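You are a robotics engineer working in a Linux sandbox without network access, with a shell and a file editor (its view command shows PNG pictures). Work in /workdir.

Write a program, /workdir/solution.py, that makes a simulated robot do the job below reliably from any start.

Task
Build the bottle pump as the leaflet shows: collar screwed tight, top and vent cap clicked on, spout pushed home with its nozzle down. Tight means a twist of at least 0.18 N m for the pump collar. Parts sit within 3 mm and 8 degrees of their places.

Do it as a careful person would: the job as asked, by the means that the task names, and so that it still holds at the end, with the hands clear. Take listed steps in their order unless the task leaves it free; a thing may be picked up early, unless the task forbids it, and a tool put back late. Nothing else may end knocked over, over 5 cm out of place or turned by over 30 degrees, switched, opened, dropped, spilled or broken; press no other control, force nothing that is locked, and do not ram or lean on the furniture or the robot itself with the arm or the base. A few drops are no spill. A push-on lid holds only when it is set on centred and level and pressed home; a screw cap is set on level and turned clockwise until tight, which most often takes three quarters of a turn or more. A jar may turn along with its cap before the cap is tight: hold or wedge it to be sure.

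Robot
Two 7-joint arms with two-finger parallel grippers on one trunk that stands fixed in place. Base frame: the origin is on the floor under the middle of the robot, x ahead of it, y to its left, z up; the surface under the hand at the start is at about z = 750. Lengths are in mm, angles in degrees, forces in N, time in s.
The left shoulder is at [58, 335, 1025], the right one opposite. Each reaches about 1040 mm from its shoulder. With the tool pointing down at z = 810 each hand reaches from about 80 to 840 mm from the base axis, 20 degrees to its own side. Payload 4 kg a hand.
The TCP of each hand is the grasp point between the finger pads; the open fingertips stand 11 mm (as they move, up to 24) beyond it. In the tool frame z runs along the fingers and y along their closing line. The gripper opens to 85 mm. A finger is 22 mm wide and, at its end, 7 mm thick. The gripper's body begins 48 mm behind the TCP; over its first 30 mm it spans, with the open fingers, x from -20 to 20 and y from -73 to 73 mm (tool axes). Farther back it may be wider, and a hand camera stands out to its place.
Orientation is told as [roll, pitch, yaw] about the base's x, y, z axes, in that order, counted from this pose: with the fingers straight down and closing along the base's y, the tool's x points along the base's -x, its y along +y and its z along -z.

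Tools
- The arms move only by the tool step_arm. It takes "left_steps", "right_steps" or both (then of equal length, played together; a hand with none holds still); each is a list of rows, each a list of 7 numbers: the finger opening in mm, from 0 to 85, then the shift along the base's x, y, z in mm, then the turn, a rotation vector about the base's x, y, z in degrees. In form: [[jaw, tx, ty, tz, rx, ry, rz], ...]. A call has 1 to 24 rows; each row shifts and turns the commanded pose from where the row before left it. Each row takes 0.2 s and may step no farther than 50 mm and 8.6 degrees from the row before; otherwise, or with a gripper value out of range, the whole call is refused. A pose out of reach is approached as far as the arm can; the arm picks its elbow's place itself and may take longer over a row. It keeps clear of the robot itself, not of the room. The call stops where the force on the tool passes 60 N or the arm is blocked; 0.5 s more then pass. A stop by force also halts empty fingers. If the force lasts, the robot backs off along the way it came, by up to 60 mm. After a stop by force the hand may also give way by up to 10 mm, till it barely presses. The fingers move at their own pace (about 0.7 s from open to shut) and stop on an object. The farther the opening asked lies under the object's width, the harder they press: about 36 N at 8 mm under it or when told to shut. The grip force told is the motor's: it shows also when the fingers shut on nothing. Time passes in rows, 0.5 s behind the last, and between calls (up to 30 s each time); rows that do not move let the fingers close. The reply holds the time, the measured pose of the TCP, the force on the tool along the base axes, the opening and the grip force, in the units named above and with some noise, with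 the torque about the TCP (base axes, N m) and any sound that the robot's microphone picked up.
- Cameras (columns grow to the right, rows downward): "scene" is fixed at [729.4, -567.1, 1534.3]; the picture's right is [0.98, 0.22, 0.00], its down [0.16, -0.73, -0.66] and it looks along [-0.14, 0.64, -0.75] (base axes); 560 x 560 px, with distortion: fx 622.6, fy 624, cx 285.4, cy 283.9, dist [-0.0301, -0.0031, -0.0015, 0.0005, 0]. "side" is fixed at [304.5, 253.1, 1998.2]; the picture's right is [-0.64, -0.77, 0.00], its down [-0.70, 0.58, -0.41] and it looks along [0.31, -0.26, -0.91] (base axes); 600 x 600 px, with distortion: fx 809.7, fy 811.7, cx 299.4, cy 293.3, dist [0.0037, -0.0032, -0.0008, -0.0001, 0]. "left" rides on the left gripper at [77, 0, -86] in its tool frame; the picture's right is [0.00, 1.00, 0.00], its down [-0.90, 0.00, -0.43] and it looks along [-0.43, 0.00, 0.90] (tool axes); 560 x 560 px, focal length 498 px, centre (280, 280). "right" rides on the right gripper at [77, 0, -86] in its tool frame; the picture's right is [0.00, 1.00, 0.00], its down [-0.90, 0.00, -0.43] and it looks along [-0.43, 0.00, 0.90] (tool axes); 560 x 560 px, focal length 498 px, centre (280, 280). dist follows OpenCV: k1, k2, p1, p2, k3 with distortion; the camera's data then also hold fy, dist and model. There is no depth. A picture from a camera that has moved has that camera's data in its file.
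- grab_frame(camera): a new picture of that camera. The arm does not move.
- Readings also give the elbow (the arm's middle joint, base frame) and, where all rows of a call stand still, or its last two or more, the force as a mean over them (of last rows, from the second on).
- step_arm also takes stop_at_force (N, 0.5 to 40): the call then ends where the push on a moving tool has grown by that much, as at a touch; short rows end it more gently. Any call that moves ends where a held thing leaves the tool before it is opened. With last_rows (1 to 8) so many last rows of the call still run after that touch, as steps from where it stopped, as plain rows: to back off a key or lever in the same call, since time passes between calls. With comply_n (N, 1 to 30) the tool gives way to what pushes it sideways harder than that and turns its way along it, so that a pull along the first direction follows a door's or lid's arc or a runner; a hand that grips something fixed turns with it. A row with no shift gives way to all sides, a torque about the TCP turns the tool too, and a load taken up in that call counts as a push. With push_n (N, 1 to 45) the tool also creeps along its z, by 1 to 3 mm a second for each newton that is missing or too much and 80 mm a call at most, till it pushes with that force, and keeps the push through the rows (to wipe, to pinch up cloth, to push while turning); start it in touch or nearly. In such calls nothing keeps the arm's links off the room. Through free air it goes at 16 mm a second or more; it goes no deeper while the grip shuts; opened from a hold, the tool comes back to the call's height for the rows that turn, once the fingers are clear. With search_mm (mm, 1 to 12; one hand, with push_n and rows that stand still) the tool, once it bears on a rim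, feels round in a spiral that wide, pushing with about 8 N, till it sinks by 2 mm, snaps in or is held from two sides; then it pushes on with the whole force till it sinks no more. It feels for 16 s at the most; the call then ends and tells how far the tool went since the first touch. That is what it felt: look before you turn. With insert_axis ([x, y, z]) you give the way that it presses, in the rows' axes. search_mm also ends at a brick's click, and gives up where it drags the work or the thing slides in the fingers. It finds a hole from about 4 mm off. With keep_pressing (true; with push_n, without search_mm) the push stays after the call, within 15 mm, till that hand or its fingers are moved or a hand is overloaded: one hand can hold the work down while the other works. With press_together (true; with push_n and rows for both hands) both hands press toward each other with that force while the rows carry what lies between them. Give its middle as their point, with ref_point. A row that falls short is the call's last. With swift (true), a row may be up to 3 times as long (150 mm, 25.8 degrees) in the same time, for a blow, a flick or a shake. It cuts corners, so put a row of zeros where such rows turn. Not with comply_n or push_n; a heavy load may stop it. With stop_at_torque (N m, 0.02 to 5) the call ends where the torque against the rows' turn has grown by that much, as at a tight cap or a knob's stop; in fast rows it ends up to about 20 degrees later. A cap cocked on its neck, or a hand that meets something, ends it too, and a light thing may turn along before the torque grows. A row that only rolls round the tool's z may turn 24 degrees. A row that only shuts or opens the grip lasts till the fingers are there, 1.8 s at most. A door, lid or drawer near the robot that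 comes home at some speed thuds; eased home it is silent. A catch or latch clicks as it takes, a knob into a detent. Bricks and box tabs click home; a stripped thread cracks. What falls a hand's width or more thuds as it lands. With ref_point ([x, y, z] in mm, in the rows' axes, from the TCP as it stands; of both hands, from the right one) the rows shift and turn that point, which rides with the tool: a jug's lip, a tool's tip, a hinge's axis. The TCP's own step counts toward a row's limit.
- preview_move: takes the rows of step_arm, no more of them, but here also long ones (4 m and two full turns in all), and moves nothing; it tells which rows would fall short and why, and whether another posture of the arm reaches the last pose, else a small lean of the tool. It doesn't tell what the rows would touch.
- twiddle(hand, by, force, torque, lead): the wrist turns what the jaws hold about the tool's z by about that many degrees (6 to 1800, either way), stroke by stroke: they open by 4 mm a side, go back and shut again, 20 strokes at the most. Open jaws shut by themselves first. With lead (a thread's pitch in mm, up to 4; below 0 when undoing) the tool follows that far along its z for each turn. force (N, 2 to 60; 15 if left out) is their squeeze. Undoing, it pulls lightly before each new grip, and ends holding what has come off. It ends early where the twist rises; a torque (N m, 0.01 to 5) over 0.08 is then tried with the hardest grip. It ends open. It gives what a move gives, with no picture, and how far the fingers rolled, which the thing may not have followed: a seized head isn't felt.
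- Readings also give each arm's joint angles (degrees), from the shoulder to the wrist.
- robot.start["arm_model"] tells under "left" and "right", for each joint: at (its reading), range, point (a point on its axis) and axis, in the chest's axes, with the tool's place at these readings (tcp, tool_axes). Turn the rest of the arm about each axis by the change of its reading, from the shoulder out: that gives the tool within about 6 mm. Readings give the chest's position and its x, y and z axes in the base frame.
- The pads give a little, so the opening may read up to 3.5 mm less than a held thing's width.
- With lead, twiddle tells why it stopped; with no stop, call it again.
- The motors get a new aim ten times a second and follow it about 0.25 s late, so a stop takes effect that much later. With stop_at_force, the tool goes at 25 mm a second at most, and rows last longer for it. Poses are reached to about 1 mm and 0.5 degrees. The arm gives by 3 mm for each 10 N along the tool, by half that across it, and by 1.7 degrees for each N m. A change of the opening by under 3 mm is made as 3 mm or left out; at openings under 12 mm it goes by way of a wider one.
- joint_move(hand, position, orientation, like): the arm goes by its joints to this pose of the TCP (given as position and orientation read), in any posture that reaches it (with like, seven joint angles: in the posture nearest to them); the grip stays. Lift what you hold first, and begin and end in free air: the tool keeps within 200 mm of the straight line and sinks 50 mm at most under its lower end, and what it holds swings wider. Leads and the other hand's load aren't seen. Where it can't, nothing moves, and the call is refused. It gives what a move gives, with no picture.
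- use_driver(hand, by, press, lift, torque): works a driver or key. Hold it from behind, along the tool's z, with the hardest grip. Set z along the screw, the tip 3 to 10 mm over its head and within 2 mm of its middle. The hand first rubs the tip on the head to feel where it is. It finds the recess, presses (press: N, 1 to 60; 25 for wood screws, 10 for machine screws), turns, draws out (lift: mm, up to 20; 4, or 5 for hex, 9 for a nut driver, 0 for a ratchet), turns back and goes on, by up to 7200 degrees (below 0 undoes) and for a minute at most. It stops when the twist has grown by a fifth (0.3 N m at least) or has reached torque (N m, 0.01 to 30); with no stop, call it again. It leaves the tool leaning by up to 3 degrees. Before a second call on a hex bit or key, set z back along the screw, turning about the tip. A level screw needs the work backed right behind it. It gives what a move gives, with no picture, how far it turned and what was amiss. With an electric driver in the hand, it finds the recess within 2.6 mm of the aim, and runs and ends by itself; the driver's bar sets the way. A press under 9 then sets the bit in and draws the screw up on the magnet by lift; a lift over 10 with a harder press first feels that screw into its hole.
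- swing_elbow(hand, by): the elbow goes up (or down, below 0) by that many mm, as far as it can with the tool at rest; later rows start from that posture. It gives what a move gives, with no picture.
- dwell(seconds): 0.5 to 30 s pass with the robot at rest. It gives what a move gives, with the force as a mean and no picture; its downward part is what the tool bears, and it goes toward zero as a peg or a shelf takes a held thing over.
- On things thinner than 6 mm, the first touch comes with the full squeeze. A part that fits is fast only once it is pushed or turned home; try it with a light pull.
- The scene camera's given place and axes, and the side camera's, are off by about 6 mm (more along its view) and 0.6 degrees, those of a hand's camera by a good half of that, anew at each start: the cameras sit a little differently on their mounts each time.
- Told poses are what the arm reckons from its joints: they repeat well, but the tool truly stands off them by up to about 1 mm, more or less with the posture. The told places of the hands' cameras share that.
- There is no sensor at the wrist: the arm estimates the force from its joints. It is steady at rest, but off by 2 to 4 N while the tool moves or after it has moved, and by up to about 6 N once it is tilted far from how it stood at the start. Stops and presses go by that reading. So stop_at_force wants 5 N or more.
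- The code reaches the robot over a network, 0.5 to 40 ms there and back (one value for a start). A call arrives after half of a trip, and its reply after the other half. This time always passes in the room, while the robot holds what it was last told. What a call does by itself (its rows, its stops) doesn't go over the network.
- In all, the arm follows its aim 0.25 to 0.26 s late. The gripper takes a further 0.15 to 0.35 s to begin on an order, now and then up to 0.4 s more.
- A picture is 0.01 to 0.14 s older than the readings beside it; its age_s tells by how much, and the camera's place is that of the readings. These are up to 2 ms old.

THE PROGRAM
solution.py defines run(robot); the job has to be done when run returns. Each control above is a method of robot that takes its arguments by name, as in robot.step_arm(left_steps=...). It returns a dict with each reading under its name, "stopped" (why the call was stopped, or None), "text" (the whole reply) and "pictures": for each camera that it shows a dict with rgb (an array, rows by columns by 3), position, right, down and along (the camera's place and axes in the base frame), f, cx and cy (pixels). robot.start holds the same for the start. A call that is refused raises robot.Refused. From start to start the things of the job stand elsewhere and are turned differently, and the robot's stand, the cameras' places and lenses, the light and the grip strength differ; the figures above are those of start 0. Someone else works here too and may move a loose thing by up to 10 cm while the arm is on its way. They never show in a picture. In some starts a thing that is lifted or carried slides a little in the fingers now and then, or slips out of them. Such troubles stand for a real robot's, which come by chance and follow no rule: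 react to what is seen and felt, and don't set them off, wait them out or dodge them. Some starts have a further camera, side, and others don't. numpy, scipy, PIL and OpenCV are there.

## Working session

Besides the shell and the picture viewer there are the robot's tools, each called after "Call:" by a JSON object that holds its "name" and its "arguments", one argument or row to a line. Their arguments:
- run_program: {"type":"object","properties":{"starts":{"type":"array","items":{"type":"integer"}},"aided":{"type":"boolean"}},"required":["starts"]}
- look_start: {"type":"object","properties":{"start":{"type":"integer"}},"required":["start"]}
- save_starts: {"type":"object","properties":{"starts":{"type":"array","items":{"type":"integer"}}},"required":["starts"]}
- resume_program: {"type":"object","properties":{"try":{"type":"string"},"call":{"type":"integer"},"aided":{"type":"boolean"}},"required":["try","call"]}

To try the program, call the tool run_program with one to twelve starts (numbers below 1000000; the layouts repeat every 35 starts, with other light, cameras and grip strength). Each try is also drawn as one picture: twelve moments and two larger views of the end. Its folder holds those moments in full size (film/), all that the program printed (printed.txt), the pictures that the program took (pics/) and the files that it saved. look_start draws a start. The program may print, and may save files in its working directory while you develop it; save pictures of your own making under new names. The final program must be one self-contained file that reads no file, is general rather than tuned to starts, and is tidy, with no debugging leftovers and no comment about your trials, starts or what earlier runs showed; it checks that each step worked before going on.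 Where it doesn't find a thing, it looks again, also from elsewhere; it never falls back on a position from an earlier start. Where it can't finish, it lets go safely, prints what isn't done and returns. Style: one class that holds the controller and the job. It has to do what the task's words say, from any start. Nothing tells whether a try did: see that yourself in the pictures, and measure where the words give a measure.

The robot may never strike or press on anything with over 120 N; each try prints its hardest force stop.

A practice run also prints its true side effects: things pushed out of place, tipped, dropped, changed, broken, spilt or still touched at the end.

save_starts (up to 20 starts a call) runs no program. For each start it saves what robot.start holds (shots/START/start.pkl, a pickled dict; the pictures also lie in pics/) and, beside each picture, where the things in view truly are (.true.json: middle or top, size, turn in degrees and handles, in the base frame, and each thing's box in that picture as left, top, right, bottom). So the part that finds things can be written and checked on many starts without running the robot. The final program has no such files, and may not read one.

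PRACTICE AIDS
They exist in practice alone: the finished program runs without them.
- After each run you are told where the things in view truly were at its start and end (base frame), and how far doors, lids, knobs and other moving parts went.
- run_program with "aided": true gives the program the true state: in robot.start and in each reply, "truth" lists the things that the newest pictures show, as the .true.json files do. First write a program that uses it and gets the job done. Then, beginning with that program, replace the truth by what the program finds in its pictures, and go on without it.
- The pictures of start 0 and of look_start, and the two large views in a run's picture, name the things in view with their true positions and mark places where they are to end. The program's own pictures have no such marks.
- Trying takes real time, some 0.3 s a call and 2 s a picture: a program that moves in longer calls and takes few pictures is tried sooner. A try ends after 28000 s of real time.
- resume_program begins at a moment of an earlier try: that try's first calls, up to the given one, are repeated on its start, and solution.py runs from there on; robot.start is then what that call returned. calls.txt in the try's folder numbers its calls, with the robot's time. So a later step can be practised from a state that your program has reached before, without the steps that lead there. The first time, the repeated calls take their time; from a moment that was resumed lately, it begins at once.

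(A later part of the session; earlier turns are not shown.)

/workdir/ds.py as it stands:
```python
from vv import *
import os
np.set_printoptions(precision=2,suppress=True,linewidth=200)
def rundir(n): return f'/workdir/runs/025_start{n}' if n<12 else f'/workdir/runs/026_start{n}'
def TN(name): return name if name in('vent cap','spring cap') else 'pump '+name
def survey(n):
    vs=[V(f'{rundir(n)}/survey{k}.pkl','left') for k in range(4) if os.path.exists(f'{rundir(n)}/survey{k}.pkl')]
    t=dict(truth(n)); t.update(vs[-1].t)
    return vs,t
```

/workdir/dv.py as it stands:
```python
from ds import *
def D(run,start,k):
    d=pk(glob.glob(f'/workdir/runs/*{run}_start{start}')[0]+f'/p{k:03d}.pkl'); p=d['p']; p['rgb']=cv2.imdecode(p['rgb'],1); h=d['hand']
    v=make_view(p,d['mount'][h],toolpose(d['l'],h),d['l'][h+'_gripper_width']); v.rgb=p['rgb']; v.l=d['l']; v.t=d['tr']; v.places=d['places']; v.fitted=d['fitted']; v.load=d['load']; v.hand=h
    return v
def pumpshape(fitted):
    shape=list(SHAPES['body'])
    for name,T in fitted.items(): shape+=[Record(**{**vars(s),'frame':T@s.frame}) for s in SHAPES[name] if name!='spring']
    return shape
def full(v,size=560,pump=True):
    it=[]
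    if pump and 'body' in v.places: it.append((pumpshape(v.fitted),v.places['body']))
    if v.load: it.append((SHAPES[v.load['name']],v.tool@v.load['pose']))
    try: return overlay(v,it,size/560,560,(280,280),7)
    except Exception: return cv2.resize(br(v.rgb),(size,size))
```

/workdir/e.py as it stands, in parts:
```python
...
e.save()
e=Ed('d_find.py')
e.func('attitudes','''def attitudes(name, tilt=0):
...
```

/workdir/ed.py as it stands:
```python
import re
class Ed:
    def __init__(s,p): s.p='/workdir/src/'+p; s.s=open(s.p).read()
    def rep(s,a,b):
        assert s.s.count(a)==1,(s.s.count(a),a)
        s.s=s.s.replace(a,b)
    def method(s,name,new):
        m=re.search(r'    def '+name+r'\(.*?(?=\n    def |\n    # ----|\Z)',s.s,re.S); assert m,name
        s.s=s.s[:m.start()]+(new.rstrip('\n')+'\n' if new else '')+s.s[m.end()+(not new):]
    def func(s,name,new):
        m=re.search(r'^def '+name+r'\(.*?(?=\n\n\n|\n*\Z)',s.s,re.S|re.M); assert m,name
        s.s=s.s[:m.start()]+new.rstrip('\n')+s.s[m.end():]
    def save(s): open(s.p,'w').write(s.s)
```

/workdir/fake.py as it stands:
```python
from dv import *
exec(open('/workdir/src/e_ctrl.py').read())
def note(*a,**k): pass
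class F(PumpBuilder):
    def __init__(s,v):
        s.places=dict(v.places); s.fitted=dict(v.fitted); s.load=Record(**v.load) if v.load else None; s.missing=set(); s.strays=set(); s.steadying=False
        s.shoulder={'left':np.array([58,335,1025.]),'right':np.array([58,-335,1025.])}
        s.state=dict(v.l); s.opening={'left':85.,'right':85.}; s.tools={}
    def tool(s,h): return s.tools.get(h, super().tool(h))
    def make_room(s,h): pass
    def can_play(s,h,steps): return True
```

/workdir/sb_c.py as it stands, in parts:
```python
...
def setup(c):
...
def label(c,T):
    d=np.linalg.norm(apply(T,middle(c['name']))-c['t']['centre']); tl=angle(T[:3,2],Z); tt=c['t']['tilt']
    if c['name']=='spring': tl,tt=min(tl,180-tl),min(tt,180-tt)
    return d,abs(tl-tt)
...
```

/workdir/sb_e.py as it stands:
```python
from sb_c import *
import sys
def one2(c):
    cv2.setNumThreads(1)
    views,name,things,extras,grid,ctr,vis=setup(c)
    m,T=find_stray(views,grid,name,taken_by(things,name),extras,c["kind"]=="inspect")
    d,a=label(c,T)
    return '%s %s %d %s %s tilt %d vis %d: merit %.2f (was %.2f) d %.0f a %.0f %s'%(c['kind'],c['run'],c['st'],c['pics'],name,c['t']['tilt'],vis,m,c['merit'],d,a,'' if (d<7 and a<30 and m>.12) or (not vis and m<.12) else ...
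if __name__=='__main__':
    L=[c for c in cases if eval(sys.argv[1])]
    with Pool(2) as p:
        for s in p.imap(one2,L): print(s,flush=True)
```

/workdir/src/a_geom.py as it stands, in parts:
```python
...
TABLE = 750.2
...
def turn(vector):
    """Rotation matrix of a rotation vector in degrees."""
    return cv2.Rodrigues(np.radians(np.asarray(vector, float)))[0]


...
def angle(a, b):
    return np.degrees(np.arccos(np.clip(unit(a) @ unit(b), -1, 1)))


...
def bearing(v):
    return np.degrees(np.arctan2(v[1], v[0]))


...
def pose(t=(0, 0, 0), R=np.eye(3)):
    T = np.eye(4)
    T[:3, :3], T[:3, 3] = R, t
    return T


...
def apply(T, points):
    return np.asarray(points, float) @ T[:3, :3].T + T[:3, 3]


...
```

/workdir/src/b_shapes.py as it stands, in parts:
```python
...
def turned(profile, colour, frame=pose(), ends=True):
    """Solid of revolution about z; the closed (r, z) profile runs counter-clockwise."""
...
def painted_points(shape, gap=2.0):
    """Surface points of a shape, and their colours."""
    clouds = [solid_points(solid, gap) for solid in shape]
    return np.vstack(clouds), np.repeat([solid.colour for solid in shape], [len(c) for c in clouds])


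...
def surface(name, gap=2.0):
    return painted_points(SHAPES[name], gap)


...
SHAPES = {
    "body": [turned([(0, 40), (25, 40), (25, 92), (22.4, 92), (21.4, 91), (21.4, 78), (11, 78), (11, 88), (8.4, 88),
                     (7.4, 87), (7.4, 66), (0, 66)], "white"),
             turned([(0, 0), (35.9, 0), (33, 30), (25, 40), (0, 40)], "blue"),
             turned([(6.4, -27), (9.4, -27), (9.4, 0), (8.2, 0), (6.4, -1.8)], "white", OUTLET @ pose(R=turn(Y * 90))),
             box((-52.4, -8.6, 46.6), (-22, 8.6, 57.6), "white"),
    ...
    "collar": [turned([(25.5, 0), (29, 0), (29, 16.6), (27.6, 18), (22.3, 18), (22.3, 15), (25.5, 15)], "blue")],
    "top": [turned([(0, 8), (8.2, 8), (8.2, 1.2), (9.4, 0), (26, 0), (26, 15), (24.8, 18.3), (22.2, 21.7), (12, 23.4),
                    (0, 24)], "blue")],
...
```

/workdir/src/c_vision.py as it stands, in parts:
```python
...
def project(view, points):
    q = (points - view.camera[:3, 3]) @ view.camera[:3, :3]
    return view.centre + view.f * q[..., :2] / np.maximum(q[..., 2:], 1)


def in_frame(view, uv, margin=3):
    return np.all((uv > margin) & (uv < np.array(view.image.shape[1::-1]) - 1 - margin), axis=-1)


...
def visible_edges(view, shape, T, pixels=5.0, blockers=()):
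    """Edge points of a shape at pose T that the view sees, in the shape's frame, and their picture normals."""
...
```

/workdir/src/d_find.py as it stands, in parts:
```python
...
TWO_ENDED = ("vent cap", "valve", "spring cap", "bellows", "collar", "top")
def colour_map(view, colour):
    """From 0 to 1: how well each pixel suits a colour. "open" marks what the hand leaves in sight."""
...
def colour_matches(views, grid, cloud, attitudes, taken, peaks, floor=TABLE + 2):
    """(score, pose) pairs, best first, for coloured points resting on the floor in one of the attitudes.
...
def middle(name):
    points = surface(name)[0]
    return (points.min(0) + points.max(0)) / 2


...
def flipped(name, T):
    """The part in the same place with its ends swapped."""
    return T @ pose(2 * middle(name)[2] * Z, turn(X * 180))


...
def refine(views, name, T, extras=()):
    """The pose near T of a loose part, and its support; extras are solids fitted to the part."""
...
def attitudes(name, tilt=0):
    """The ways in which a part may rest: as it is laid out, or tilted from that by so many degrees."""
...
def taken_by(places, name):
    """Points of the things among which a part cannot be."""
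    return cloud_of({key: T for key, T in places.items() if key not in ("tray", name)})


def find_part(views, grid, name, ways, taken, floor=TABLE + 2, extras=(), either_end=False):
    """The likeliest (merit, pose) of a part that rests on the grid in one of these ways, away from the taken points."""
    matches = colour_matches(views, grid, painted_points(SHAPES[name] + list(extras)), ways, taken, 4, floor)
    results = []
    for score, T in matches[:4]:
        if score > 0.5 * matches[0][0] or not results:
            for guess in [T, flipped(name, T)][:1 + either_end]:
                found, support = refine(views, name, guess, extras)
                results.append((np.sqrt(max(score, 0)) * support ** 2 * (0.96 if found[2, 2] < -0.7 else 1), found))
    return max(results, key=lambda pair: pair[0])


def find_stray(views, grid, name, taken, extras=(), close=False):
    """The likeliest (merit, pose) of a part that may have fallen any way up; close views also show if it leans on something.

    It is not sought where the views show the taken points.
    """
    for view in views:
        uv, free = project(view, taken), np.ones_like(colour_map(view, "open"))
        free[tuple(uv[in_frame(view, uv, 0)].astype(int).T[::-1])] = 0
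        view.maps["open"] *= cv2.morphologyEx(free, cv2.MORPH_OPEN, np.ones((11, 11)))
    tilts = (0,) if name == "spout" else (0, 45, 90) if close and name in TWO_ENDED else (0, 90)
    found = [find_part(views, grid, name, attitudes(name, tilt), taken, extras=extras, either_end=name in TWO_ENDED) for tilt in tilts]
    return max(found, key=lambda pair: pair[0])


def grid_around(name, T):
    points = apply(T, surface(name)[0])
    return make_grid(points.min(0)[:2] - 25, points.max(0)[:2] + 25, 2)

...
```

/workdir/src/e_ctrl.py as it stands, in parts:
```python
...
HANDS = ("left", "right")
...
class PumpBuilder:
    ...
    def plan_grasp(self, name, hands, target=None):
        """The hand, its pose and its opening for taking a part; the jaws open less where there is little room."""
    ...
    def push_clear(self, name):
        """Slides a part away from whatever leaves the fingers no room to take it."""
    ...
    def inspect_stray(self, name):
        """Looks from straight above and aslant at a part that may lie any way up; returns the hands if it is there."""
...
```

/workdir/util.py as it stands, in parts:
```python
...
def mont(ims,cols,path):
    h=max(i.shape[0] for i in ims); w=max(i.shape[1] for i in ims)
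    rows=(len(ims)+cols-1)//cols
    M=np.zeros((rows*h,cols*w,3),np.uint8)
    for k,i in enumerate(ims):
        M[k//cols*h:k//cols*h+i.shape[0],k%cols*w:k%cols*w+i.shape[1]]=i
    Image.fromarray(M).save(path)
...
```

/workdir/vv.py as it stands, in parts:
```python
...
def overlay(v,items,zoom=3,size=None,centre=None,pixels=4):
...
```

```bash
cd /workdir; cat sb_c.py | head -40; grep -n "def overlay" -A22 ds.py; cat util.py
```

```text
from dv import *
import sys
from multiprocessing import Pool
cases=pk('sb.pkl')
def setup(c):
    views=[D(c['run'],c['st'],k) for k in c['pics']]; v=views[-1]; name=c['name']
    things={**v.places,**{n:v.places['body']@T for n,T in v.fitted.items() if 'body' in v.places}}
    extras=pumpshape(v.fitted)[5:] if name=='body' else []
    if name=='body': things=dict(v.places)
    for w in views:
        if w.load:
            p=surface(w.load['name'])[0]; w.blockers.append(([box(p.min(0),p.max(0),'dark')],w.tool@w.load['pose']))
    if c['kind']=='search':
        spots=np.array([w.camera[:2,3] for w in views]); grid=make_grid(spots.min(0)-260,spots.max(0)+260,2.5)
    else: grid=grid_around(name,v.places[name])
    ctr=np.array(c['t']['centre'],float)
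    vis=sum(bool(in_frame(w,project(w,ctr),15)) and colour_map(w,'open')[tuple(np.clip(project(w,ctr),0,559).astype(int)[::-1])]>0 for w in views)
    for w in views: w.maps.clear()
    return views,name,things,extras,grid,ctr,vis
def label(c,T):
    d=np.linalg.norm(apply(T,middle(c['name']))-c['t']['centre']); tl=angle(T[:3,2],Z); tt=c['t']['tilt']
    if c['name']=='spring': tl,tt=min(tl,180-tl),min(tt,180-tt)
    return d,abs(tl-tt)
def one(c):
    cv2.setNumThreads(1)
    views,name,things,extras,grid,ctr,vis=setup(c)
    for w in views:
        colour_map(w,'open')
        m=np.ones((560,560),np.float32)
        for n,T in things.items():
            if n not in(name,'tray'):
                for s in SHAPES[n]: cv2.fillConvexPoly(m,cv2.convexHull(project(w,apply(T,solid_points(s,8 if n!='leaflet' else 100))).astype(np.int32)),0)
        w.maps['open']*=cv2.erode(m,np.ones((7,7)))
    out=[]; shape=SHAPES[name]+list(extras)
    def add(src,score,g):
        T,sup=refine(views,name,g,extras)
        sh=[colour_share(w,name,T,[]) for w in views]
        out.append(dict(src=src,score=score,sup=sup,share=sh,agree=mean_agreement(views,shape,T),T=T,lab=label(c,T)))
    for lying in [False,True][:1+(name!='spout')]:
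        ms=colour_matches(views,grid,painted_points(shape),attitudes(name,lying),taken_by(things,name),4)
import pickle, json, glob, numpy as np, cv2
from PIL import Image
def load(n): return pickle.load(open(f'/workdir/shots/{n}/start.pkl','rb'))
def truth(n):
    d={}
    for f in glob.glob(f'/workdir/shots/{n}/pics/*.true.json'):
        for t in json.load(open(f))['things']: d[t['name']]=t
    return d
def mont(ims,cols,path):
    h=max(i.shape[0] for i in ims); w=max(i.shape[1] for i in ims)
    rows=(len(ims)+cols-1)//cols
    M=np.zeros((rows*h,cols*w,3),np.uint8)
    for k,i in enumerate(ims):
        M[k//cols*h:k//cols*h+i.shape[0],k%cols*w:k%cols*w+i.shape[1]]=i
    Image.fromarray(M).save(path)
def pk(path): return pickle.load(open(path,'rb'))
def br(im,g=None):
    g=g or 235/np.percentile(im,99.5)
    return np.clip(im*g,0,255).astype(np.uint8)
def proj(p,P):
    d=np.array(P,float)-p['position']; z=d@p['along']
    return np.stack([p['cx']+p['f']*(d@p['right'])/z, p['cy']+p['f']*(d@p['down'])/z],-1)
def projd(p,P):
    d=np.array(P,float)-p['position']; z=d@p['along']
    a=(d@p['right'])/z; b=(d@p['down'])/z
    if 'dist' in p:
        k1,k2,p1,p2,k3=p['dist']; r=a*a+b*b; k=1+k1*r+k2*r*r+k3*r**3
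        a,b=a*k+2*p1*a*b+p2*(r+2*a*a), b*k+p1*(r+2*b*b)+2*p2*a*b
    return np.stack([p['cx']+p['f']*a, p['cy']+p.get('fy',p['f'])*b],-1)
def ortho(p,o,ex,ez,xr,zr,s=8,grid=5):
    xs=np.arange(xr[0],xr[1],1/s); zs=np.arange(zr[1],zr[0],-1/s)
    A,B=np.meshgrid(xs,zs)
    P=np.array(o,float)+A[...,None]*np.array(ex)+B[...,None]*np.array(ez)
    uv=proj(p,P).astype(np.float32)
    im=cv2.remap(br(p['rgb']),uv[...,0],uv[...,1],cv2.INTER_CUBIC).copy()
    for x in range(int(xr[0]),int(xr[1])):
        u=int((x-xr[0])*s); cv2.line(im,(u,0),(u,12 if x%5==0 else 5),(255,0,0),1)
        if x%10==0: cv2.putText(im,str(x),(u-8,26),0,0.45,(255,0,0),1)
    for z in range(int(zr[0]),int(zr[1])):
        v=int((zr[1]-z)*s); cv2.line(im,(0,v),(12 if z%5==0 else 5,v),(255,0,0),1)
        if z%10==0: cv2.putText(im,str(z),(14,v+4),0,0.45,(255,0,0),1)
    return im
```

```bash
cd /workdir; OMP_NUM_THREADS=1 ./py sb_e.py "c['name']=='top'"
```

```text
search 033 3 [48, 49] top tilt 0 vis 2: merit 0.68 (was 0.61) d 2 a 3 
inspect 038 15 [129] top tilt 90 vis 1: merit 0.50 (was 0.21) d 6 a 63 <<<
inspect 038 15 [129, 130] top tilt 90 vis 2: merit 0.37 (was 0.17) d 7 a 83 <<<
inspect 038 15 [131] top tilt 90 vis 1: merit 0.74 (was 0.51) d 2 a 2 
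inspect 038 15 [131, 132] top tilt 90 vis 2: merit 0.69 (was 0.30) d 1 a 1 
inspect 038 15 [133] top tilt 90 vis 1: merit 0.47 (was 0.20) d 6 a 61 <<<
inspect 038 15 [135] top tilt 90 vis 1: merit 0.66 (was 0.55) d 1 a 0 
inspect 038 15 [135, 136] top tilt 90 vis 2: merit 0.57 (was 0.33) d 2 a 0 
inspect 038 15 [137] top tilt 90 vis 1: merit 0.46 (was 0.21) d 8 a 62 <<<
search 039 17 [102, 103] top tilt 180 vis 2: merit 0.62 (was 0.66) d 8 a 176 <<<
inspect 039 17 [104] top tilt 180 vis 1: merit 0.88 (was 0.85) d 8 a 179 <<<
inspect 039 17 [104, 105] top tilt 180 vis 2: merit 0.61 (was 0.62) d 7 a 178 <<<
inspect 039 17 [107] top tilt 180 vis 1: merit 0.87 (was 0.83) d 9 a 179 <<<
inspect 039 17 [107, 108] top tilt 180 vis 2: merit 0.57 (was 0.63) d 8 a 177 <<<
inspect 039 17 [110] top tilt 90 vis 1: merit 0.59 (was 0.52) d 2 a 1 
inspect 039 17 [110, 111] top tilt 90 vis 2: merit 0.43 (was 0.23) d 1 a 0 
inspect 039 17 [146] top tilt 90 vis 1: merit 0.56 (was 0.52) d 2 a 1 
```

```bash
cd /workdir; grep -n "def overlay" -A22 *.py | head -40; cat > t.py <<'E'
from dv import *
ims=[]
for run,st,k in (('039',17,104),('039',17,105),('039',17,107),('039',17,108),('038',15,129),('038',15,130)):
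    v=D(run,st,k); c=np.array(v.t['pump top']['centre']); uv=project(v,c)
    s=v.f/np.linalg.norm(c-v.camera[:3,3]); r=int(38*s); x,y=uv.astype(int)
    im=cv2.copyMakeBorder(br(v.rgb),200,200,200,200,0)[y-r+200:y+r+200,x-r+200:x+r+200]
    ims.append(cv2.resize(im,(420,420),interpolation=cv2.INTER_CUBIC)); print(k,v.t['pump top'])
mont(ims,3,'v/a.png')
E
./py t.py
```

```text
vv.py:7:def overlay(v,items,zoom=3,size=None,centre=None,pixels=4):
vv.py-8-    pts=[project(v,apply(T,visible_edges(v,sh,T,pixels,blockers=(b[0] if b else ()))[0])) for sh,T,*b in items]
vv.py-9-    a=np.vstack(pts)
vv.py-10-    c=(a.min(0)+a.max(0))/2 if centre is None else np.array(centre,float)
vv.py-11-    if size is None: size=int((a.max(0)-a.min(0)).max()+20); zoom=zoom/size if zoom>20 else zoom
vv.py-12-    o=c-size/2
vv.py-13-    M=np.array([[zoom,0,-o[0]*zoom],[0,zoom,-o[1]*zoom]])
vv.py-14-    src=v.rgb if hasattr(v,'rgb') else np.clip(v.image,0,255).astype(np.uint8)
vv.py-15-    im=br(cv2.warpAffine(src,M,(int(size*zoom),)*2,flags=cv2.INTER_CUBIC)).copy()
vv.py-16-    for k,p in enumerate(pts):
vv.py-17-        for q in p: cv2.circle(im,tuple(np.round((q-o)*zoom*16).astype(int)),14,[(255,0,0),(255,255,0),(0,255,255),(255,0,255)][k%4],-1,cv2.LINE_AA,4)
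vv.py-18-    return im
vv.py-19-def calib(views,shape,T,extra=(),mount0=pose(),rng=(8,5,3,2,2)):
vv.py-20-    """joint fit: mount(6)+object pose(4)+per view shifts"""
vv.py-21-    told=[v.camera.copy() for v in views]
vv.py-22-    M=mount0.copy()
vv.py-23-    for r in rng:
vv.py-24-        for v,c in zip(views,told): v.camera=c@M
vv.py-25-        groups=[]
vv.py-26-        for k,v in enumerate(views):
vv.py-27-            def place(p,v=v,k=k,T=T):
vv.py-28-                d=pose(p[:3],turn(p[3:6]))
vv.py-29-                return v.camera@inverse(d)@inverse(v.camera)@pose(T[:3,3]+p[6:9]+p[10+3*k:13+3*k],turn(Z*p[9])@T[:3,:3])
104 {'name': 'pump top', 'centre': [551.0, -55.0, 767.0], 'size': [52.0, 52.0, 24.0], 'yaw': 137.0, 'tilt': 180, 'foot_top_z': [755.0, 779.0]}
105 {'name': 'pump top', 'centre': [551.0, -55.0, 767.0], 'size': [52.0, 52.0, 24.0], 'yaw': 137.0, 'tilt': 180, 'foot_top_z': [755.0, 779.0]}
107 {'name': 'pump top', 'centre': [433.0, 228.0, 762.0], 'size': [52.0, 52.0, 24.0], 'yaw': 86.0, 'tilt': 180, 'foot_top_z': [750.0, 774.0]}
108 {'name': 'pump top', 'centre': [433.0, 228.0, 762.0], 'size': [52.0, 52.0, 24.0], 'yaw': 86.0, 'tilt': 180, 'foot_top_z': [750.0, 774.0]}
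129 {'name': 'pump top', 'centre': [429.0, 278.0, 776.0], 'size': [52.0, 52.0, 24.0], 'yaw': 15.0, 'tilt': 90, 'foot_top_z': [745.0, 807.0]}
130 {'name': 'pump top', 'centre': [429.0, 278.0, 776.0], 'size': [52.0, 52.0, 24.0], 'yaw': 15.0, 'tilt': 90, 'foot_top_z': [745.0, 807.0]}
```

View /workdir/v/a.png

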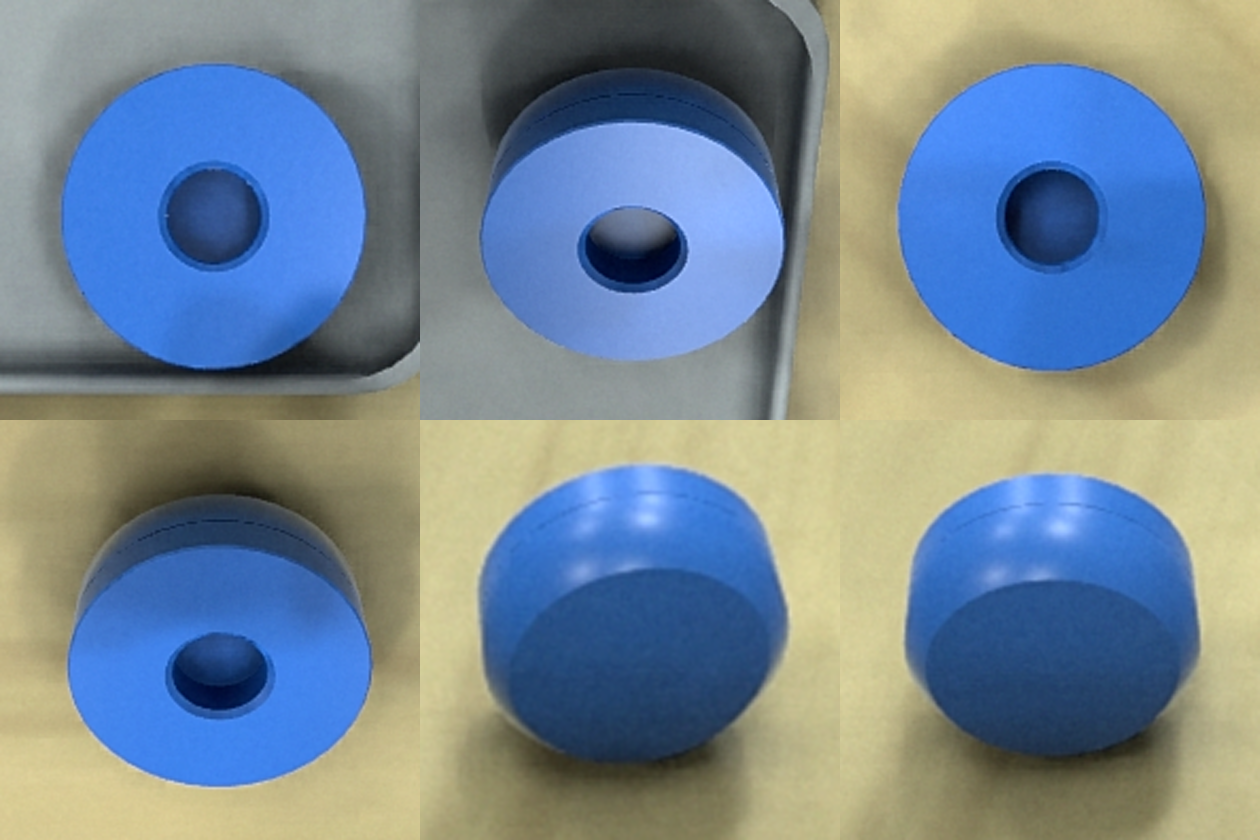

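```bash
cd /workdir; cat > t.py <<'E'
from dv import *
ims=[]
for run,st,ks,R in (('039',17,(104,105),turn(X*180)),('039',17,(107,108),turn(X*180)),('038',15,(129,130),None)):
    vs=[D(run,st,k) for k in ks]; c=np.array(vs[0].t['pump top']['centre'])
    Rs=[R] if R is not None else [turn(Z*y)@turn(Y*90) for y in range(0,360,20)]
    T,s=max((refine(vs,'top',pose(c-R@middle('top'),R)) for R in Rs),key=lambda p:p[1]); print(s,apply(T,middle('top'))-c,angle(T[:3,2],Z))
    ims+=[overlay(v,[(SHAPES['top'],T)],420,pixels=6) for v in vs]
mont(ims,3,'v/a.png')
E
./py t.py
```

```text
0.7858946755380805 [-0.36 -0.37 -0.31] 179.21720539351514
0.7848189186007429 [-0.42 -0.98  0.32] 178.53327096592548
0.8538863314167261 [-0.04  0.04 -0.54] 90.57223114869912
```

View /workdir/v/a.png

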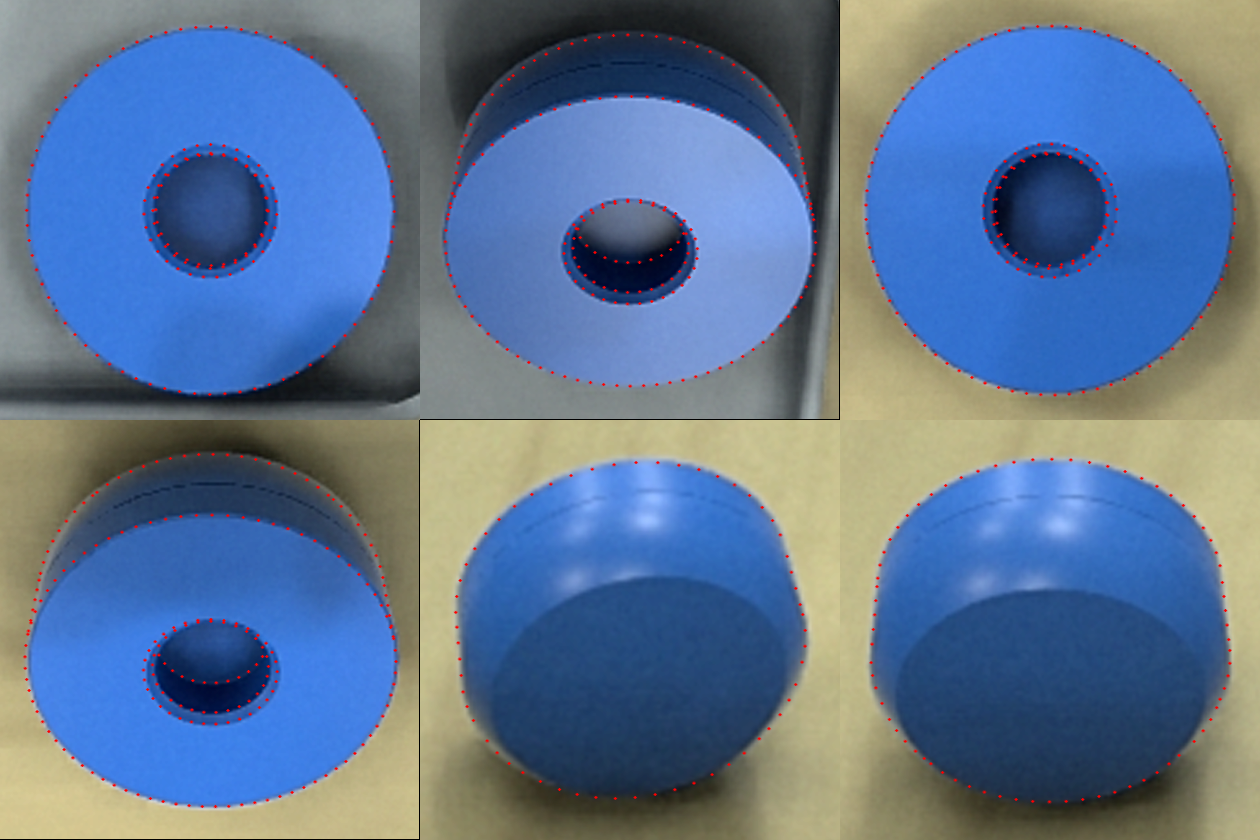

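```bash
cd /workdir; grep -n '"top": \[turned' -A1 src_bak*/b_shapes.py; cat > t.py <<'E'
from dv import *
import re
SHAPES['top']=[turned([(0, 8), (8.2, 8), (8.2, 1.2), (9.4, 0), (26, 0), (26, 15), (24.8, 18.3), (22.2, 21.9), (12, 23.4),(0, 24)], "blue")]
ims=[]
for st in (3,10,14,1,11,15):
    ks=[int(re.match(r'\[\d+ p(\d+)',l).group(1)) for l in open(f'runs/039_start{st}/log.txt') if 'inspect top' in l][:2]
    vs=[D('039',st,k) for k in ks]; c=np.array(vs[0].t['pump top']['centre'])
    T,s=refine(vs,'top',pose(c-middle('top'))); print(round(s,2),(apply(T,middle('top'))-c).round(1),angle(T[:3,2],Z))
    ims+=[overlay(v,[(SHAPES['top'],T)],300,pixels=12) for v in vs]
mont(ims,4,'v/a.png')
E
./py t.py
```

```text
src_bak3/b_shapes.py:147:    "top": [turned([(0, 0), (26, 0), (26, 16), (24.8, 19.5), (22.3, 23), (12, 23.8), (0, 24)], "blue")],
src_bak3/b_shapes.py-148-    "spout": spout_shape(),
--
src_bak4/b_shapes.py:151:    "top": [turned([(0, 0), (26, 0), (26, 16), (24.8, 19.5), (22.3, 23), (12, 23.8), (0, 24)], "blue")],
src_bak4/b_shapes.py-152-    "spout": spout_shape(),
--
src_bak5/b_shapes.py:151:    "top": [turned([(0, 0), (26, 0), (26, 16), (24.8, 19.5), (22.3, 23), (12, 23.8), (0, 24)], "blue")],
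src_bak5/b_shapes.py-152-    "spout": spout_shape(),
--
src_bak6/b_shapes.py:151:    "top": [turned([(0, 0), (26, 0), (26, 16), (24.8, 19.5), (22.3, 23), (12, 23.8), (0, 24)], "blue")],
src_bak6/b_shapes.py-152-    "spout": spout_shape(),
0.69 [-0.1  1.8  0.6] 0.3592120806786582
0.74 [0.1 0.5 1.9] 0.40059070523863516
0.72 [-0.2 -1.8  1. ] 0.19413319280889724
0.78 [ 0.6 -0.   0.8] 0.22548921082399528
0.75 [-0.  -0.1 -0.5] 0.8231025406176528
0.77 [ 0.  -1.   0.4] 0.5092209151566494
```

View /workdir/v/a.png

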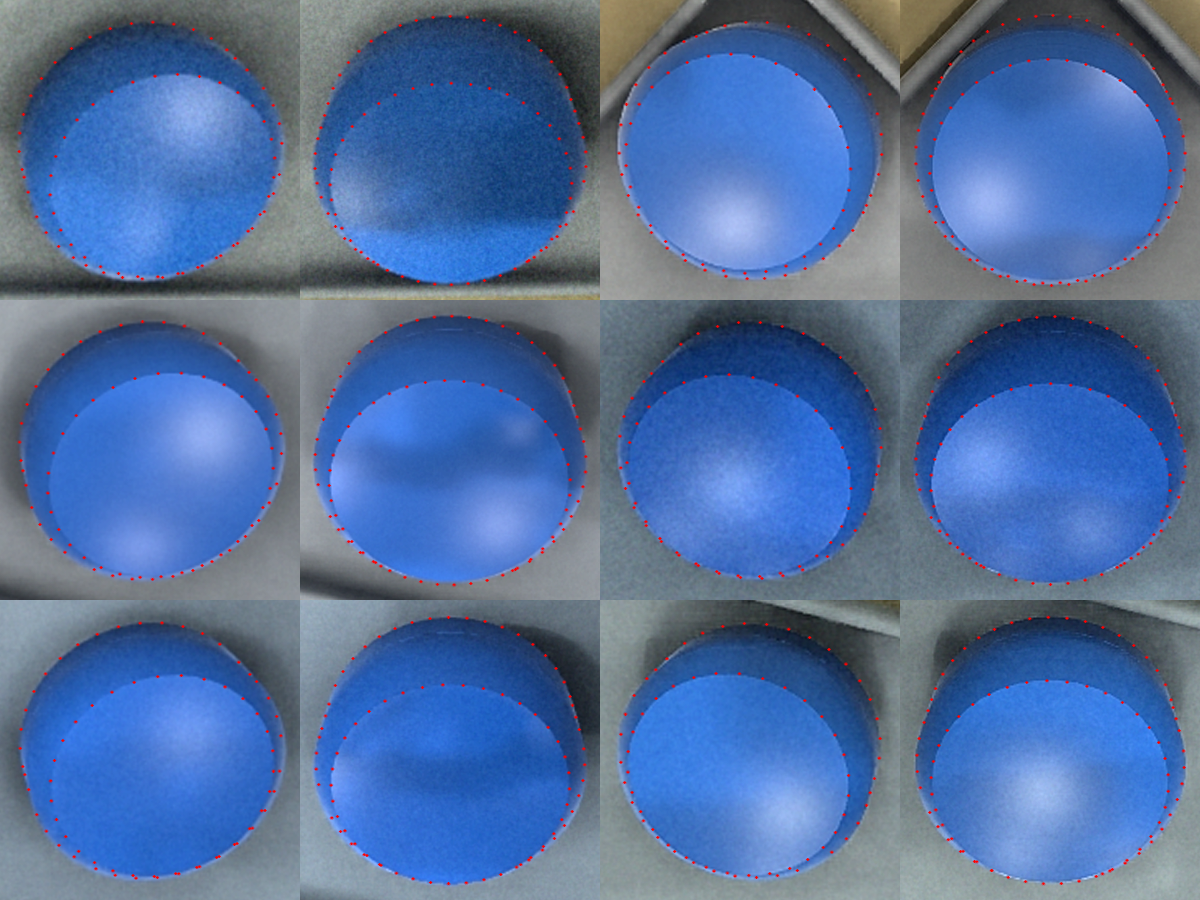

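```bash
cd /workdir; cat > t.py <<'E'
from dv import *
import re
sets=[]
for st in (3,10,14,1,11,15):
    ks=[int(re.match(r'\[\d+ p(\d+)',l).group(1)) for l in open(f'runs/039_start{st}/log.txt') if 'inspect top' in l][:2]
    sets.append(([D('039',st,k) for k in ks],np.eye(3)))
sets+=[([D('039',17,k) for k in ks],turn(X*180)) for ks in((104,105),(107,108))]
vs=[D('038',15,k) for k in (129,130)]; c=np.array(vs[0].t['pump top']['centre'])
T,s=max((refine(vs,'top',pose(c-R@middle('top'),R)) for R in [turn(Z*y)@turn(Y*90) for y in range(0,360,30)]),key=lambda p:p[1]); sets.append((vs,T[:3,:3]))
for a,b,z in((15,18.3,21.9),(15,18.8,22.5),(16,19.5,22.5),(16,19.5,23),(14,18.5,22.5)):
    SHAPES['top']=[turned([(0, 8), (8.2, 8), (8.2, 1.2), (9.4, 0), (26, 0), (26, a), (24.8, b), (22.2, z), (12, 23.7),(0, 24)], "blue")]
    out=[]
    for vs,R in sets:
        c=np.array(vs[0].t['pump top']['centre']); T,s=refine(vs,'top',pose(c-R@middle('top'),R)); out.append((s,(apply(T,middle('top'))-c)[2]))
    out=np.array(out); print(a,b,z,out[:,0].round(2),out[:,0].mean().round(3),out[:6,1].mean().round(2))
E
./py t.py
```

```text
15 18.3 21.9 [0.69 0.74 0.72 0.78 0.75 0.77 0.79 0.78 0.83] 0.761 0.69
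15 18.8 22.5 [0.67 0.73 0.7  0.78 0.73 0.76 0.79 0.8  0.79] 0.749 0.06
16 19.5 22.5 [0.71 0.79 0.76 0.81 0.76 0.76 0.81 0.8  0.81] 0.781 -0.2
16 19.5 23 [0.67 0.72 0.7  0.78 0.7  0.75 0.81 0.8  0.75] 0.742 -0.79
14 18.5 22.5 [0.66 0.72 0.69 0.75 0.73 0.73 0.79 0.79 0.79] 0.737 0.15
```

```bash
cd /workdir; ./py - <<'E'
from ed import *
e=Ed('b_shapes.py')
e.rep("(26, 0), (26, 15), (24.8, 18.3), (22.2, 21.7), (12, 23.4),","(26, 0), (26, 16), (24.8, 19.3), (22.2, 22.3), (12, 23.6),")
e.save()
E
cat > sb_f.py <<'E'
from sb_c import *
def one3(c):
    cv2.setNumThreads(1)
    views,name,things,extras,grid,ctr,vis=setup(c); taken=taken_by(things,name); close=c['kind']=='inspect'
    for view in views:
        uv, free = project(view, taken), np.ones_like(colour_map(view, "open"))
        free[tuple(uv[in_frame(view, uv, 0)].astype(int).T[::-1])] = 0
        view.maps["open"] *= cv2.morphologyEx(free, cv2.MORPH_OPEN, np.ones((11, 11)))
    out=[]
    for tilt in (0,) if name == "spout" else (0, 45, 90) if close and name in TWO_ENDED else (0, 90):
        ms=colour_matches(views,grid,painted_points(SHAPES[name]+list(extras)),attitudes(name,tilt),taken,4)
        for k,(score,T) in enumerate(ms[:4]):
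            if score>.5*ms[0][0] or not k:
                for g in [T,flipped(name,T)][:1+(name in TWO_ENDED)]:
                    U,s=refine(views,name,g,extras)
                    out.append(dict(tilt=tilt,k=k,score=score,sup=s,n=sum(len(visible_edges(v,SHAPES[name]+list(extras),U)[0]) for v in views),
                        low=apply(U,surface(name)[0])[:,2].min()-TABLE,T=U,lab=label(c,U)))
    return dict(c=c,vis=vis,out=out)
if __name__=='__main__':
    L=[c for c in cases if c['kind']=='inspect']; print(len(L),flush=True)
    with Pool(2) as p: pickle.dump(p.map(one3,L,1),open('sbf.pkl','wb'))
E
time OMP_NUM_THREADS=1 ./py sb_f.py
```

```text
250
real	5m16.274s
user	10m18.914s
sys	0m3.739s
```

```bash
cd /workdir; cat > t.py <<'E'
from dv import *
R=pk('sbf.pkl')
def ok(o): return o['lab'][0]<7 and o['lab'][1]<30
R=[r for r in R if r['vis'] and any(ok(o) for o in r['out'])]
print(len(R))
hd=lambda o:(.96 if o['T'][2,2]<-.7 else 1)
sq=lambda o:np.sqrt(max(o['score'],0))
sink=lambda o,k:np.exp(-(max(-1-o['low'],0,o['low']-8)/k)**2)
rules={'now':lambda o:sq(o)*o['sup']**2*hd(o)}
for t in(.2,.3,.4): rules['ev%.1f'%t]=lambda o,t=t:sq(o)*(o['sup']-t)*o['n']*hd(o)
for g in(.25,.5,.75): rules['n^%.2f'%g]=lambda o,g=g:sq(o)*o['sup']**2*o['n']**g*hd(o)
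for k in(6,10,16): rules['sink%d'%k]=lambda o,k=k:sq(o)*o['sup']**2*hd(o)*sink(o,k)
for k in(6,10,16): rules['n.5sink%d'%k]=lambda o,k=k:sq(o)*o['sup']**2*o['n']**.5*hd(o)*sink(o,k)
for n,f in rules.items():
    bad=[r for r in R if not ok(max(r['out'],key=f))]
    print(n,'single',sum(len(r['c']['pics'])==1 for r in bad),'double',sum(len(r['c']['pics'])==2 for r in bad))
    if n in('now','n.5sink10'):
        for r in bad:
            c=r['c'];o=max(r['out'],key=f);g=max([x for x in r['out'] if ok(x)],key=f)
            print('    ',c['run'],c['st'],c['pics'],c['name'],c['t']['tilt'],'| won %.2f %.2f n%d low %.0f d%.0f a%.0f'%(o['score'],o['sup'],o['n'],o['low'],*o['lab']),'| true %.2f %.2f n%d low %.0f'%(g['score'],g['sup'],g['n'],g['low']))
E
./py t.py
```

```text
216
now single 10 double 7
     038 11 [58] spring cap 90 | won 0.63 0.75 n79 low 6 d5 a71 | true 0.57 0.76 n79 low 2
     038 11 [58, 59] spring cap 90 | won 0.61 0.64 n169 low 5 d2 a86 | true 0.60 0.49 n180 low 1
     038 11 [62, 63] spring cap 90 | won 0.61 0.63 n167 low 4 d3 a88 | true 0.56 0.51 n182 low 1
     038 11 [66, 67] spring cap 90 | won 0.61 0.66 n175 low 5 d2 a86 | true 0.56 0.62 n166 low 1
     038 13 [64] spring cap 152 | won 0.59 0.65 n99 low 8 d4 a116 | true 0.56 0.56 n172 low 8
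     038 13 [64, 65] spring cap 152 | won 0.50 0.63 n216 low 7 d2 a144 | true 0.51 0.57 n406 low 5
     038 14 [86] collar 90 | won 0.69 0.45 n319 low 3 d13 a1 | true 0.46 0.49 n265 low 1
     038 15 [45] valve 180 | won 0.81 0.82 n95 low -3 d3 a178 | true 0.81 0.82 n113 low -2
     038 15 [108] collar 90 | won 0.66 0.50 n310 low 3 d14 a3 | true 0.43 0.50 n256 low 1
     038 15 [129, 130] top 90 | won 0.66 0.65 n154 low 11 d8 a84 | true 0.58 0.33 n368 low 3
     038 15 [137] top 90 | won 0.73 0.69 n73 low 9 d6 a65 | true 0.60 0.54 n70 low -3
     039 17 [104] top 180 | won 0.96 0.95 n83 low 11 d7 a179 | true 0.96 0.91 n189 low 4
     039 17 [104, 105] top 180 | won 0.88 0.86 n192 low 10 d6 a177 | true 0.88 0.81 n428 low 4
     039 17 [107] top 180 | won 0.91 0.95 n88 low 7 d8 a180 | true 0.91 0.90 n202 low -1
     039 17 [107, 108] top 180 | won 0.92 0.81 n196 low 5 d7 a175 | true 0.92 0.81 n442 low 0
     039 22 [75] bellows 96 | won 0.29 0.53 n286 low -7 d11 a1 | true 0.29 0.44 n288 low 5
     039 22 [87] collar 162 | won 0.91 0.57 n306 low -4 d12 a162 | true 0.60 0.54 n394 low -2
ev0.2 single 7 double 4
ev0.3 single 6 double 6
ev0.4 single 5 double 8
n^0.25 single 7 double 5
n^0.50 single 7 double 4
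n^0.75 single 6 double 4
sink6 single 8 double 7
sink10 single 9 double 7
sink16 single 10 double 7
n.5sink6 single 7 double 4
n.5sink10 single 7 double 4
     038 11 [58] spring cap 90 | won 0.63 0.75 n79 low 6 d5 a71 | true 0.57 0.76 n79 low 2
     038 11 [58, 59] spring cap 90 | won 0.61 0.64 n169 low 5 d2 a86 | true 0.58 0.48 n299 low 1
     038 11 [62, 63] spring cap 90 | won 0.61 0.63 n167 low 4 d3 a88 | true 0.58 0.48 n290 low 1
     038 11 [66, 67] spring cap 90 | won 0.61 0.66 n175 low 5 d2 a86 | true 0.56 0.62 n166 low 1
     038 13 [64] spring cap 152 | won 0.59 0.65 n99 low 8 d4 a116 | true 0.56 0.56 n172 low 8
     038 14 [86] collar 90 | won 0.69 0.45 n319 low 3 d13 a1 | true 0.46 0.49 n265 low 1
     038 15 [108] collar 90 | won 0.66 0.50 n310 low 3 d14 a3 | true 0.43 0.50 n256 low 1
     038 15 [129, 130] top 90 | won 0.66 0.65 n154 low 11 d8 a84 | true 0.58 0.33 n368 low 3
     038 15 [137] top 90 | won 0.73 0.69 n73 low 9 d6 a65 | true 0.60 0.54 n70 low -3
     039 22 [75] bellows 96 | won 0.26 0.53 n290 low -3 d8 a1 | true 0.29 0.44 n288 low 5
     039 22 [87] collar 162 | won 0.91 0.57 n306 low -4 d12 a162 | true 0.60 0.54 n394 low -2
n.5sink16 single 7 double 4
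```

```bash
cd /workdir; ./py - <<'E'
from ed import *
e=Ed('b_shapes.py')
e.rep("(26, 16), (24.8, 19.3), (22.2, 22.3), (12, 23.6),","(26, 16), (24.9, 19), (22.2, 22.5), (12, 23.5),")
e.save()
e=Ed('d_find.py')
e.func('find_part','''def candidates(views, grid, name, ways, taken, floor=TABLE + 2, extras=(), either_end=False):
    """(merit, pose) pairs for a part that rests on the grid in one of these ways, away from the taken points."""
    matches = colour_matches(views, grid, painted_points(SHAPES[name] + list(extras)), ways, taken, 4, floor)
    for k, (score, T) in enumerate(matches[:4]):
        if k == 0 or score > 0.5 * matches[0][0]:
            for guess in [T, flipped(name, T)][:1 + either_end]:
                found, support = refine(views, name, guess, extras)
                yield np.sqrt(max(score, 0)) * support ** 2 * (0.96 if found[2, 2] < -0.7 else 1), found


def find_part(views, grid, name, ways, taken, floor=TABLE + 2):
    return max(candidates(views, grid, name, ways, taken, floor), key=lambda pair: pair[0])
''')
e.func('find_stray','''def find_stray(views, grid, name, taken, extras=(), close=False):
    """The likeliest (merit, pose) of a part that may have fallen any way up, not where the views show the taken points.

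    Close views also show if it leans on something; in them, a pose that explains more edges counts for more.
    """
    def rank(pair):
        edges = sum(len(visible_edges(view, SHAPES[name], pair[1])[0]) for view in views) if close else 1
        return pair[0] * np.sqrt(edges)

    for view in views:
        uv, free = project(view, taken), np.ones_like(colour_map(view, "open"))
        free[tuple(uv[in_frame(view, uv, 0)].astype(int).T[::-1])] = 0
        view.maps["open"] *= cv2.morphologyEx(free, cv2.MORPH_OPEN, np.ones((11, 11)))
    tilts = (0,) if name == "spout" else (0, 45, 90) if close and name in TWO_ENDED else (0, 90)
    return max((pair for tilt in tilts
                for pair in candidates(views, grid, name, attitudes(name, tilt), taken, extras=extras, either_end=name in TWO_ENDED)), key=rank)
''')
e.save()
E
OMP_NUM_THREADS=1 ./py sb_e.py "c['name']=='top'"
cat > t.py <<'E'
from dv import *
ims=[]
for run,st,k in (('039',22,75),('039',22,76),('039',22,87),('039',22,88)):
    n='bellows' if k<80 else 'collar'
    v=D(run,st,k); c=np.array(v.t['pump '+n]['centre']); uv=project(v,c)
    s=v.f/np.linalg.norm(c-v.camera[:3,3]); r=int(45*s); x,y=uv.astype(int)
    im=cv2.copyMakeBorder(br(v.rgb),200,200,200,200,0)[y-r+200:y+r+200,x-r+200:x+r+200]
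    ims.append(cv2.resize(im,(400,400),interpolation=cv2.INTER_CUBIC)); print(k,v.t['pump '+n])
mont(ims,4,'v/a.png')
E
./py t.py
```

```text
search 033 3 [48, 49] top tilt 0 vis 2: merit 0.62 (was 0.61) d 1 a 1 
inspect 038 15 [129] top tilt 90 vis 1: merit 0.29 (was 0.21) d 6 a 65 <<<
inspect 038 15 [129, 130] top tilt 90 vis 2: merit 0.18 (was 0.17) d 7 a 87 <<<
inspect 038 15 [131] top tilt 90 vis 1: merit 0.63 (was 0.51) d 4 a 1 
inspect 038 15 [131, 132] top tilt 90 vis 2: merit 0.49 (was 0.30) d 1 a 0 
inspect 038 15 [133] top tilt 90 vis 1: merit 0.25 (was 0.20) d 5 a 61 <<<
inspect 038 15 [135] top tilt 90 vis 1: merit 0.66 (was 0.55) d 4 a 0 
inspect 038 15 [135, 136] top tilt 90 vis 2: merit 0.46 (was 0.33) d 1 a 1 
inspect 038 15 [137] top tilt 90 vis 1: merit 0.28 (was 0.21) d 5 a 65 <<<
search 039 17 [102, 103] top tilt 180 vis 2: merit 0.51 (was 0.66) d 2 a 2 
inspect 039 17 [104] top tilt 180 vis 1: merit 0.79 (was 0.85) d 1 a 1 
inspect 039 17 [104, 105] top tilt 180 vis 2: merit 0.59 (was 0.62) d 1 a 1 
inspect 039 17 [107] top tilt 180 vis 1: merit 0.74 (was 0.83) d 1 a 0 
inspect 039 17 [107, 108] top tilt 180 vis 2: merit 0.60 (was 0.63) d 1 a 2 
inspect 039 17 [110] top tilt 90 vis 1: merit 0.68 (was 0.52) d 3 a 0 
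inspect 039 17 [110, 111] top tilt 90 vis 2: merit 0.32 (was 0.23) d 0 a 1 
inspect 039 17 [146] top tilt 90 vis 1: merit 0.66 (was 0.52) d 4 a 0 
75 {'name': 'pump bellows', 'centre': [512.0, 116.0, 778.0], 'size': [49.0, 49.0, 58.0], 'yaw': 55.0, 'tilt': 96, 'foot_top_z': [746.0, 810.0]}
76 {'name': 'pump bellows', 'centre': [512.0, 116.0, 778.0], 'size': [49.0, 49.0, 58.0], 'yaw': 55.0, 'tilt': 96, 'foot_top_z': [746.0, 810.0]}
87 {'name': 'pump collar', 'centre': [453.0, -49.0, 768.0], 'size': [58.0, 58.0, 18.0], 'yaw': 18.0, 'tilt': 162, 'foot_top_z': [748.0, 787.0]}
88 {'name': 'pump collar', 'centre': [453.0, -49.0, 768.0], 'size': [58.0, 58.0, 18.0], 'yaw': 18.0, 'tilt': 162, 'foot_top_z': [748.0, 787.0]}
```

View /workdir/v/a.png

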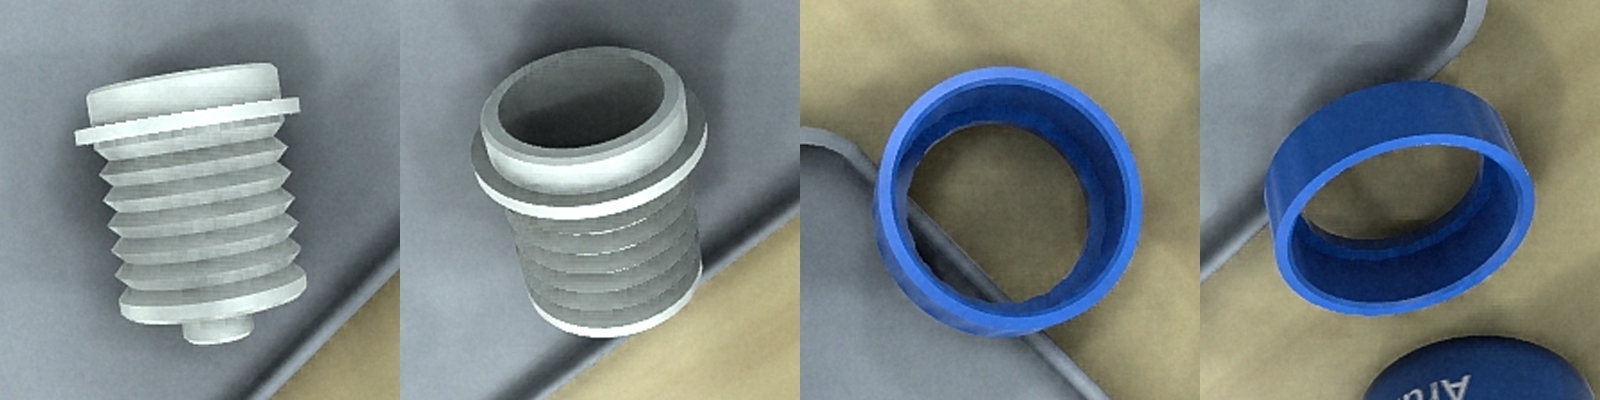

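```bash
cd /workdir; cat > t.py <<'E'
from fake import *
import time
def note(*a,**k): print('   ',*a)
import fake; fake.note=note
v=D('039',20,46); s=F(v); s.unlucky=[]; s.choice=[]; s.strays={'spring'}
print(v.t['pump spring'], apply(s.places['spring'],middle('spring')), v.t['pump top']['centre'])
def travel(h,*g): print('travel',h,len(g),g[0][:3,3].round(),'yaw %.0f'%bearing(-g[0][:3,0]),'tilt %.0f'%angle(g[0][:3,2],-Z)); s.tools[h]=g[0]
s.travel=travel; s.creep=lambda h,g:(print('creep',g[:3,3].round()),True)[1]; s.nudge=lambda h,d,*a,**k:print('nudge',np.round(d))
t=time.time()
try: print(s.plan_grasp('spring',HANDS))
except RuntimeError as e: print(e)
print(time.time()-t); t=time.time()
s.push_clear('spring'); print(time.time()-t)
s.look=lambda h:D('039',20,46)
print(s.inspect_stray('spring'), time.time()-t)
Image.fromarray(overlay(v,[(SHAPES[n],T) for n,T in v.places.items() if n in('spring','top')],1,560,(280,280),7)).save('v/a.png')
E
./py t.py
```

```text
{'name': 'pump spring', 'centre': [559.0, -29.0, 769.0], 'size': [29.0, 29.0, 40.0], 'yaw': -71.0, 'tilt': 90, 'foot_top_z': [749.0, 789.0]} [561.68 -29.24 766.16] [587.0, -62.0, 767.0]
    choose right cost 47.2 gap 5.0 yaw -165 tilt 0
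travel right 1 [525. -39. 824.] yaw -165 tilt 0
creep [525. -39. 784.]
nudge [43. 12. -0.]
nudge [-5. -1.  0.]
nudge [ 0.  0. 60.]
there is no way to take hold of the spring
50.84759736061096
    choose right cost 47.2 gap 5.0 yaw -165 tilt 0
travel right 1 [525. -39. 824.] yaw -165 tilt 0
creep [525. -39. 784.]
nudge [43. 12. -0.]
nudge [-5. -1.  0.]
nudge [ 0.  0. 60.]
0.5388014316558838
travel left 12 [534. -13. 831.] yaw 150 tilt 25
    inspect spring 0.2318961590738865
travel left 12 [572. -29. 837.] yaw 180 tilt 10
    inspect spring 0.23458270169316492
    both spring
('left', 'right') 4.232329368591309
```

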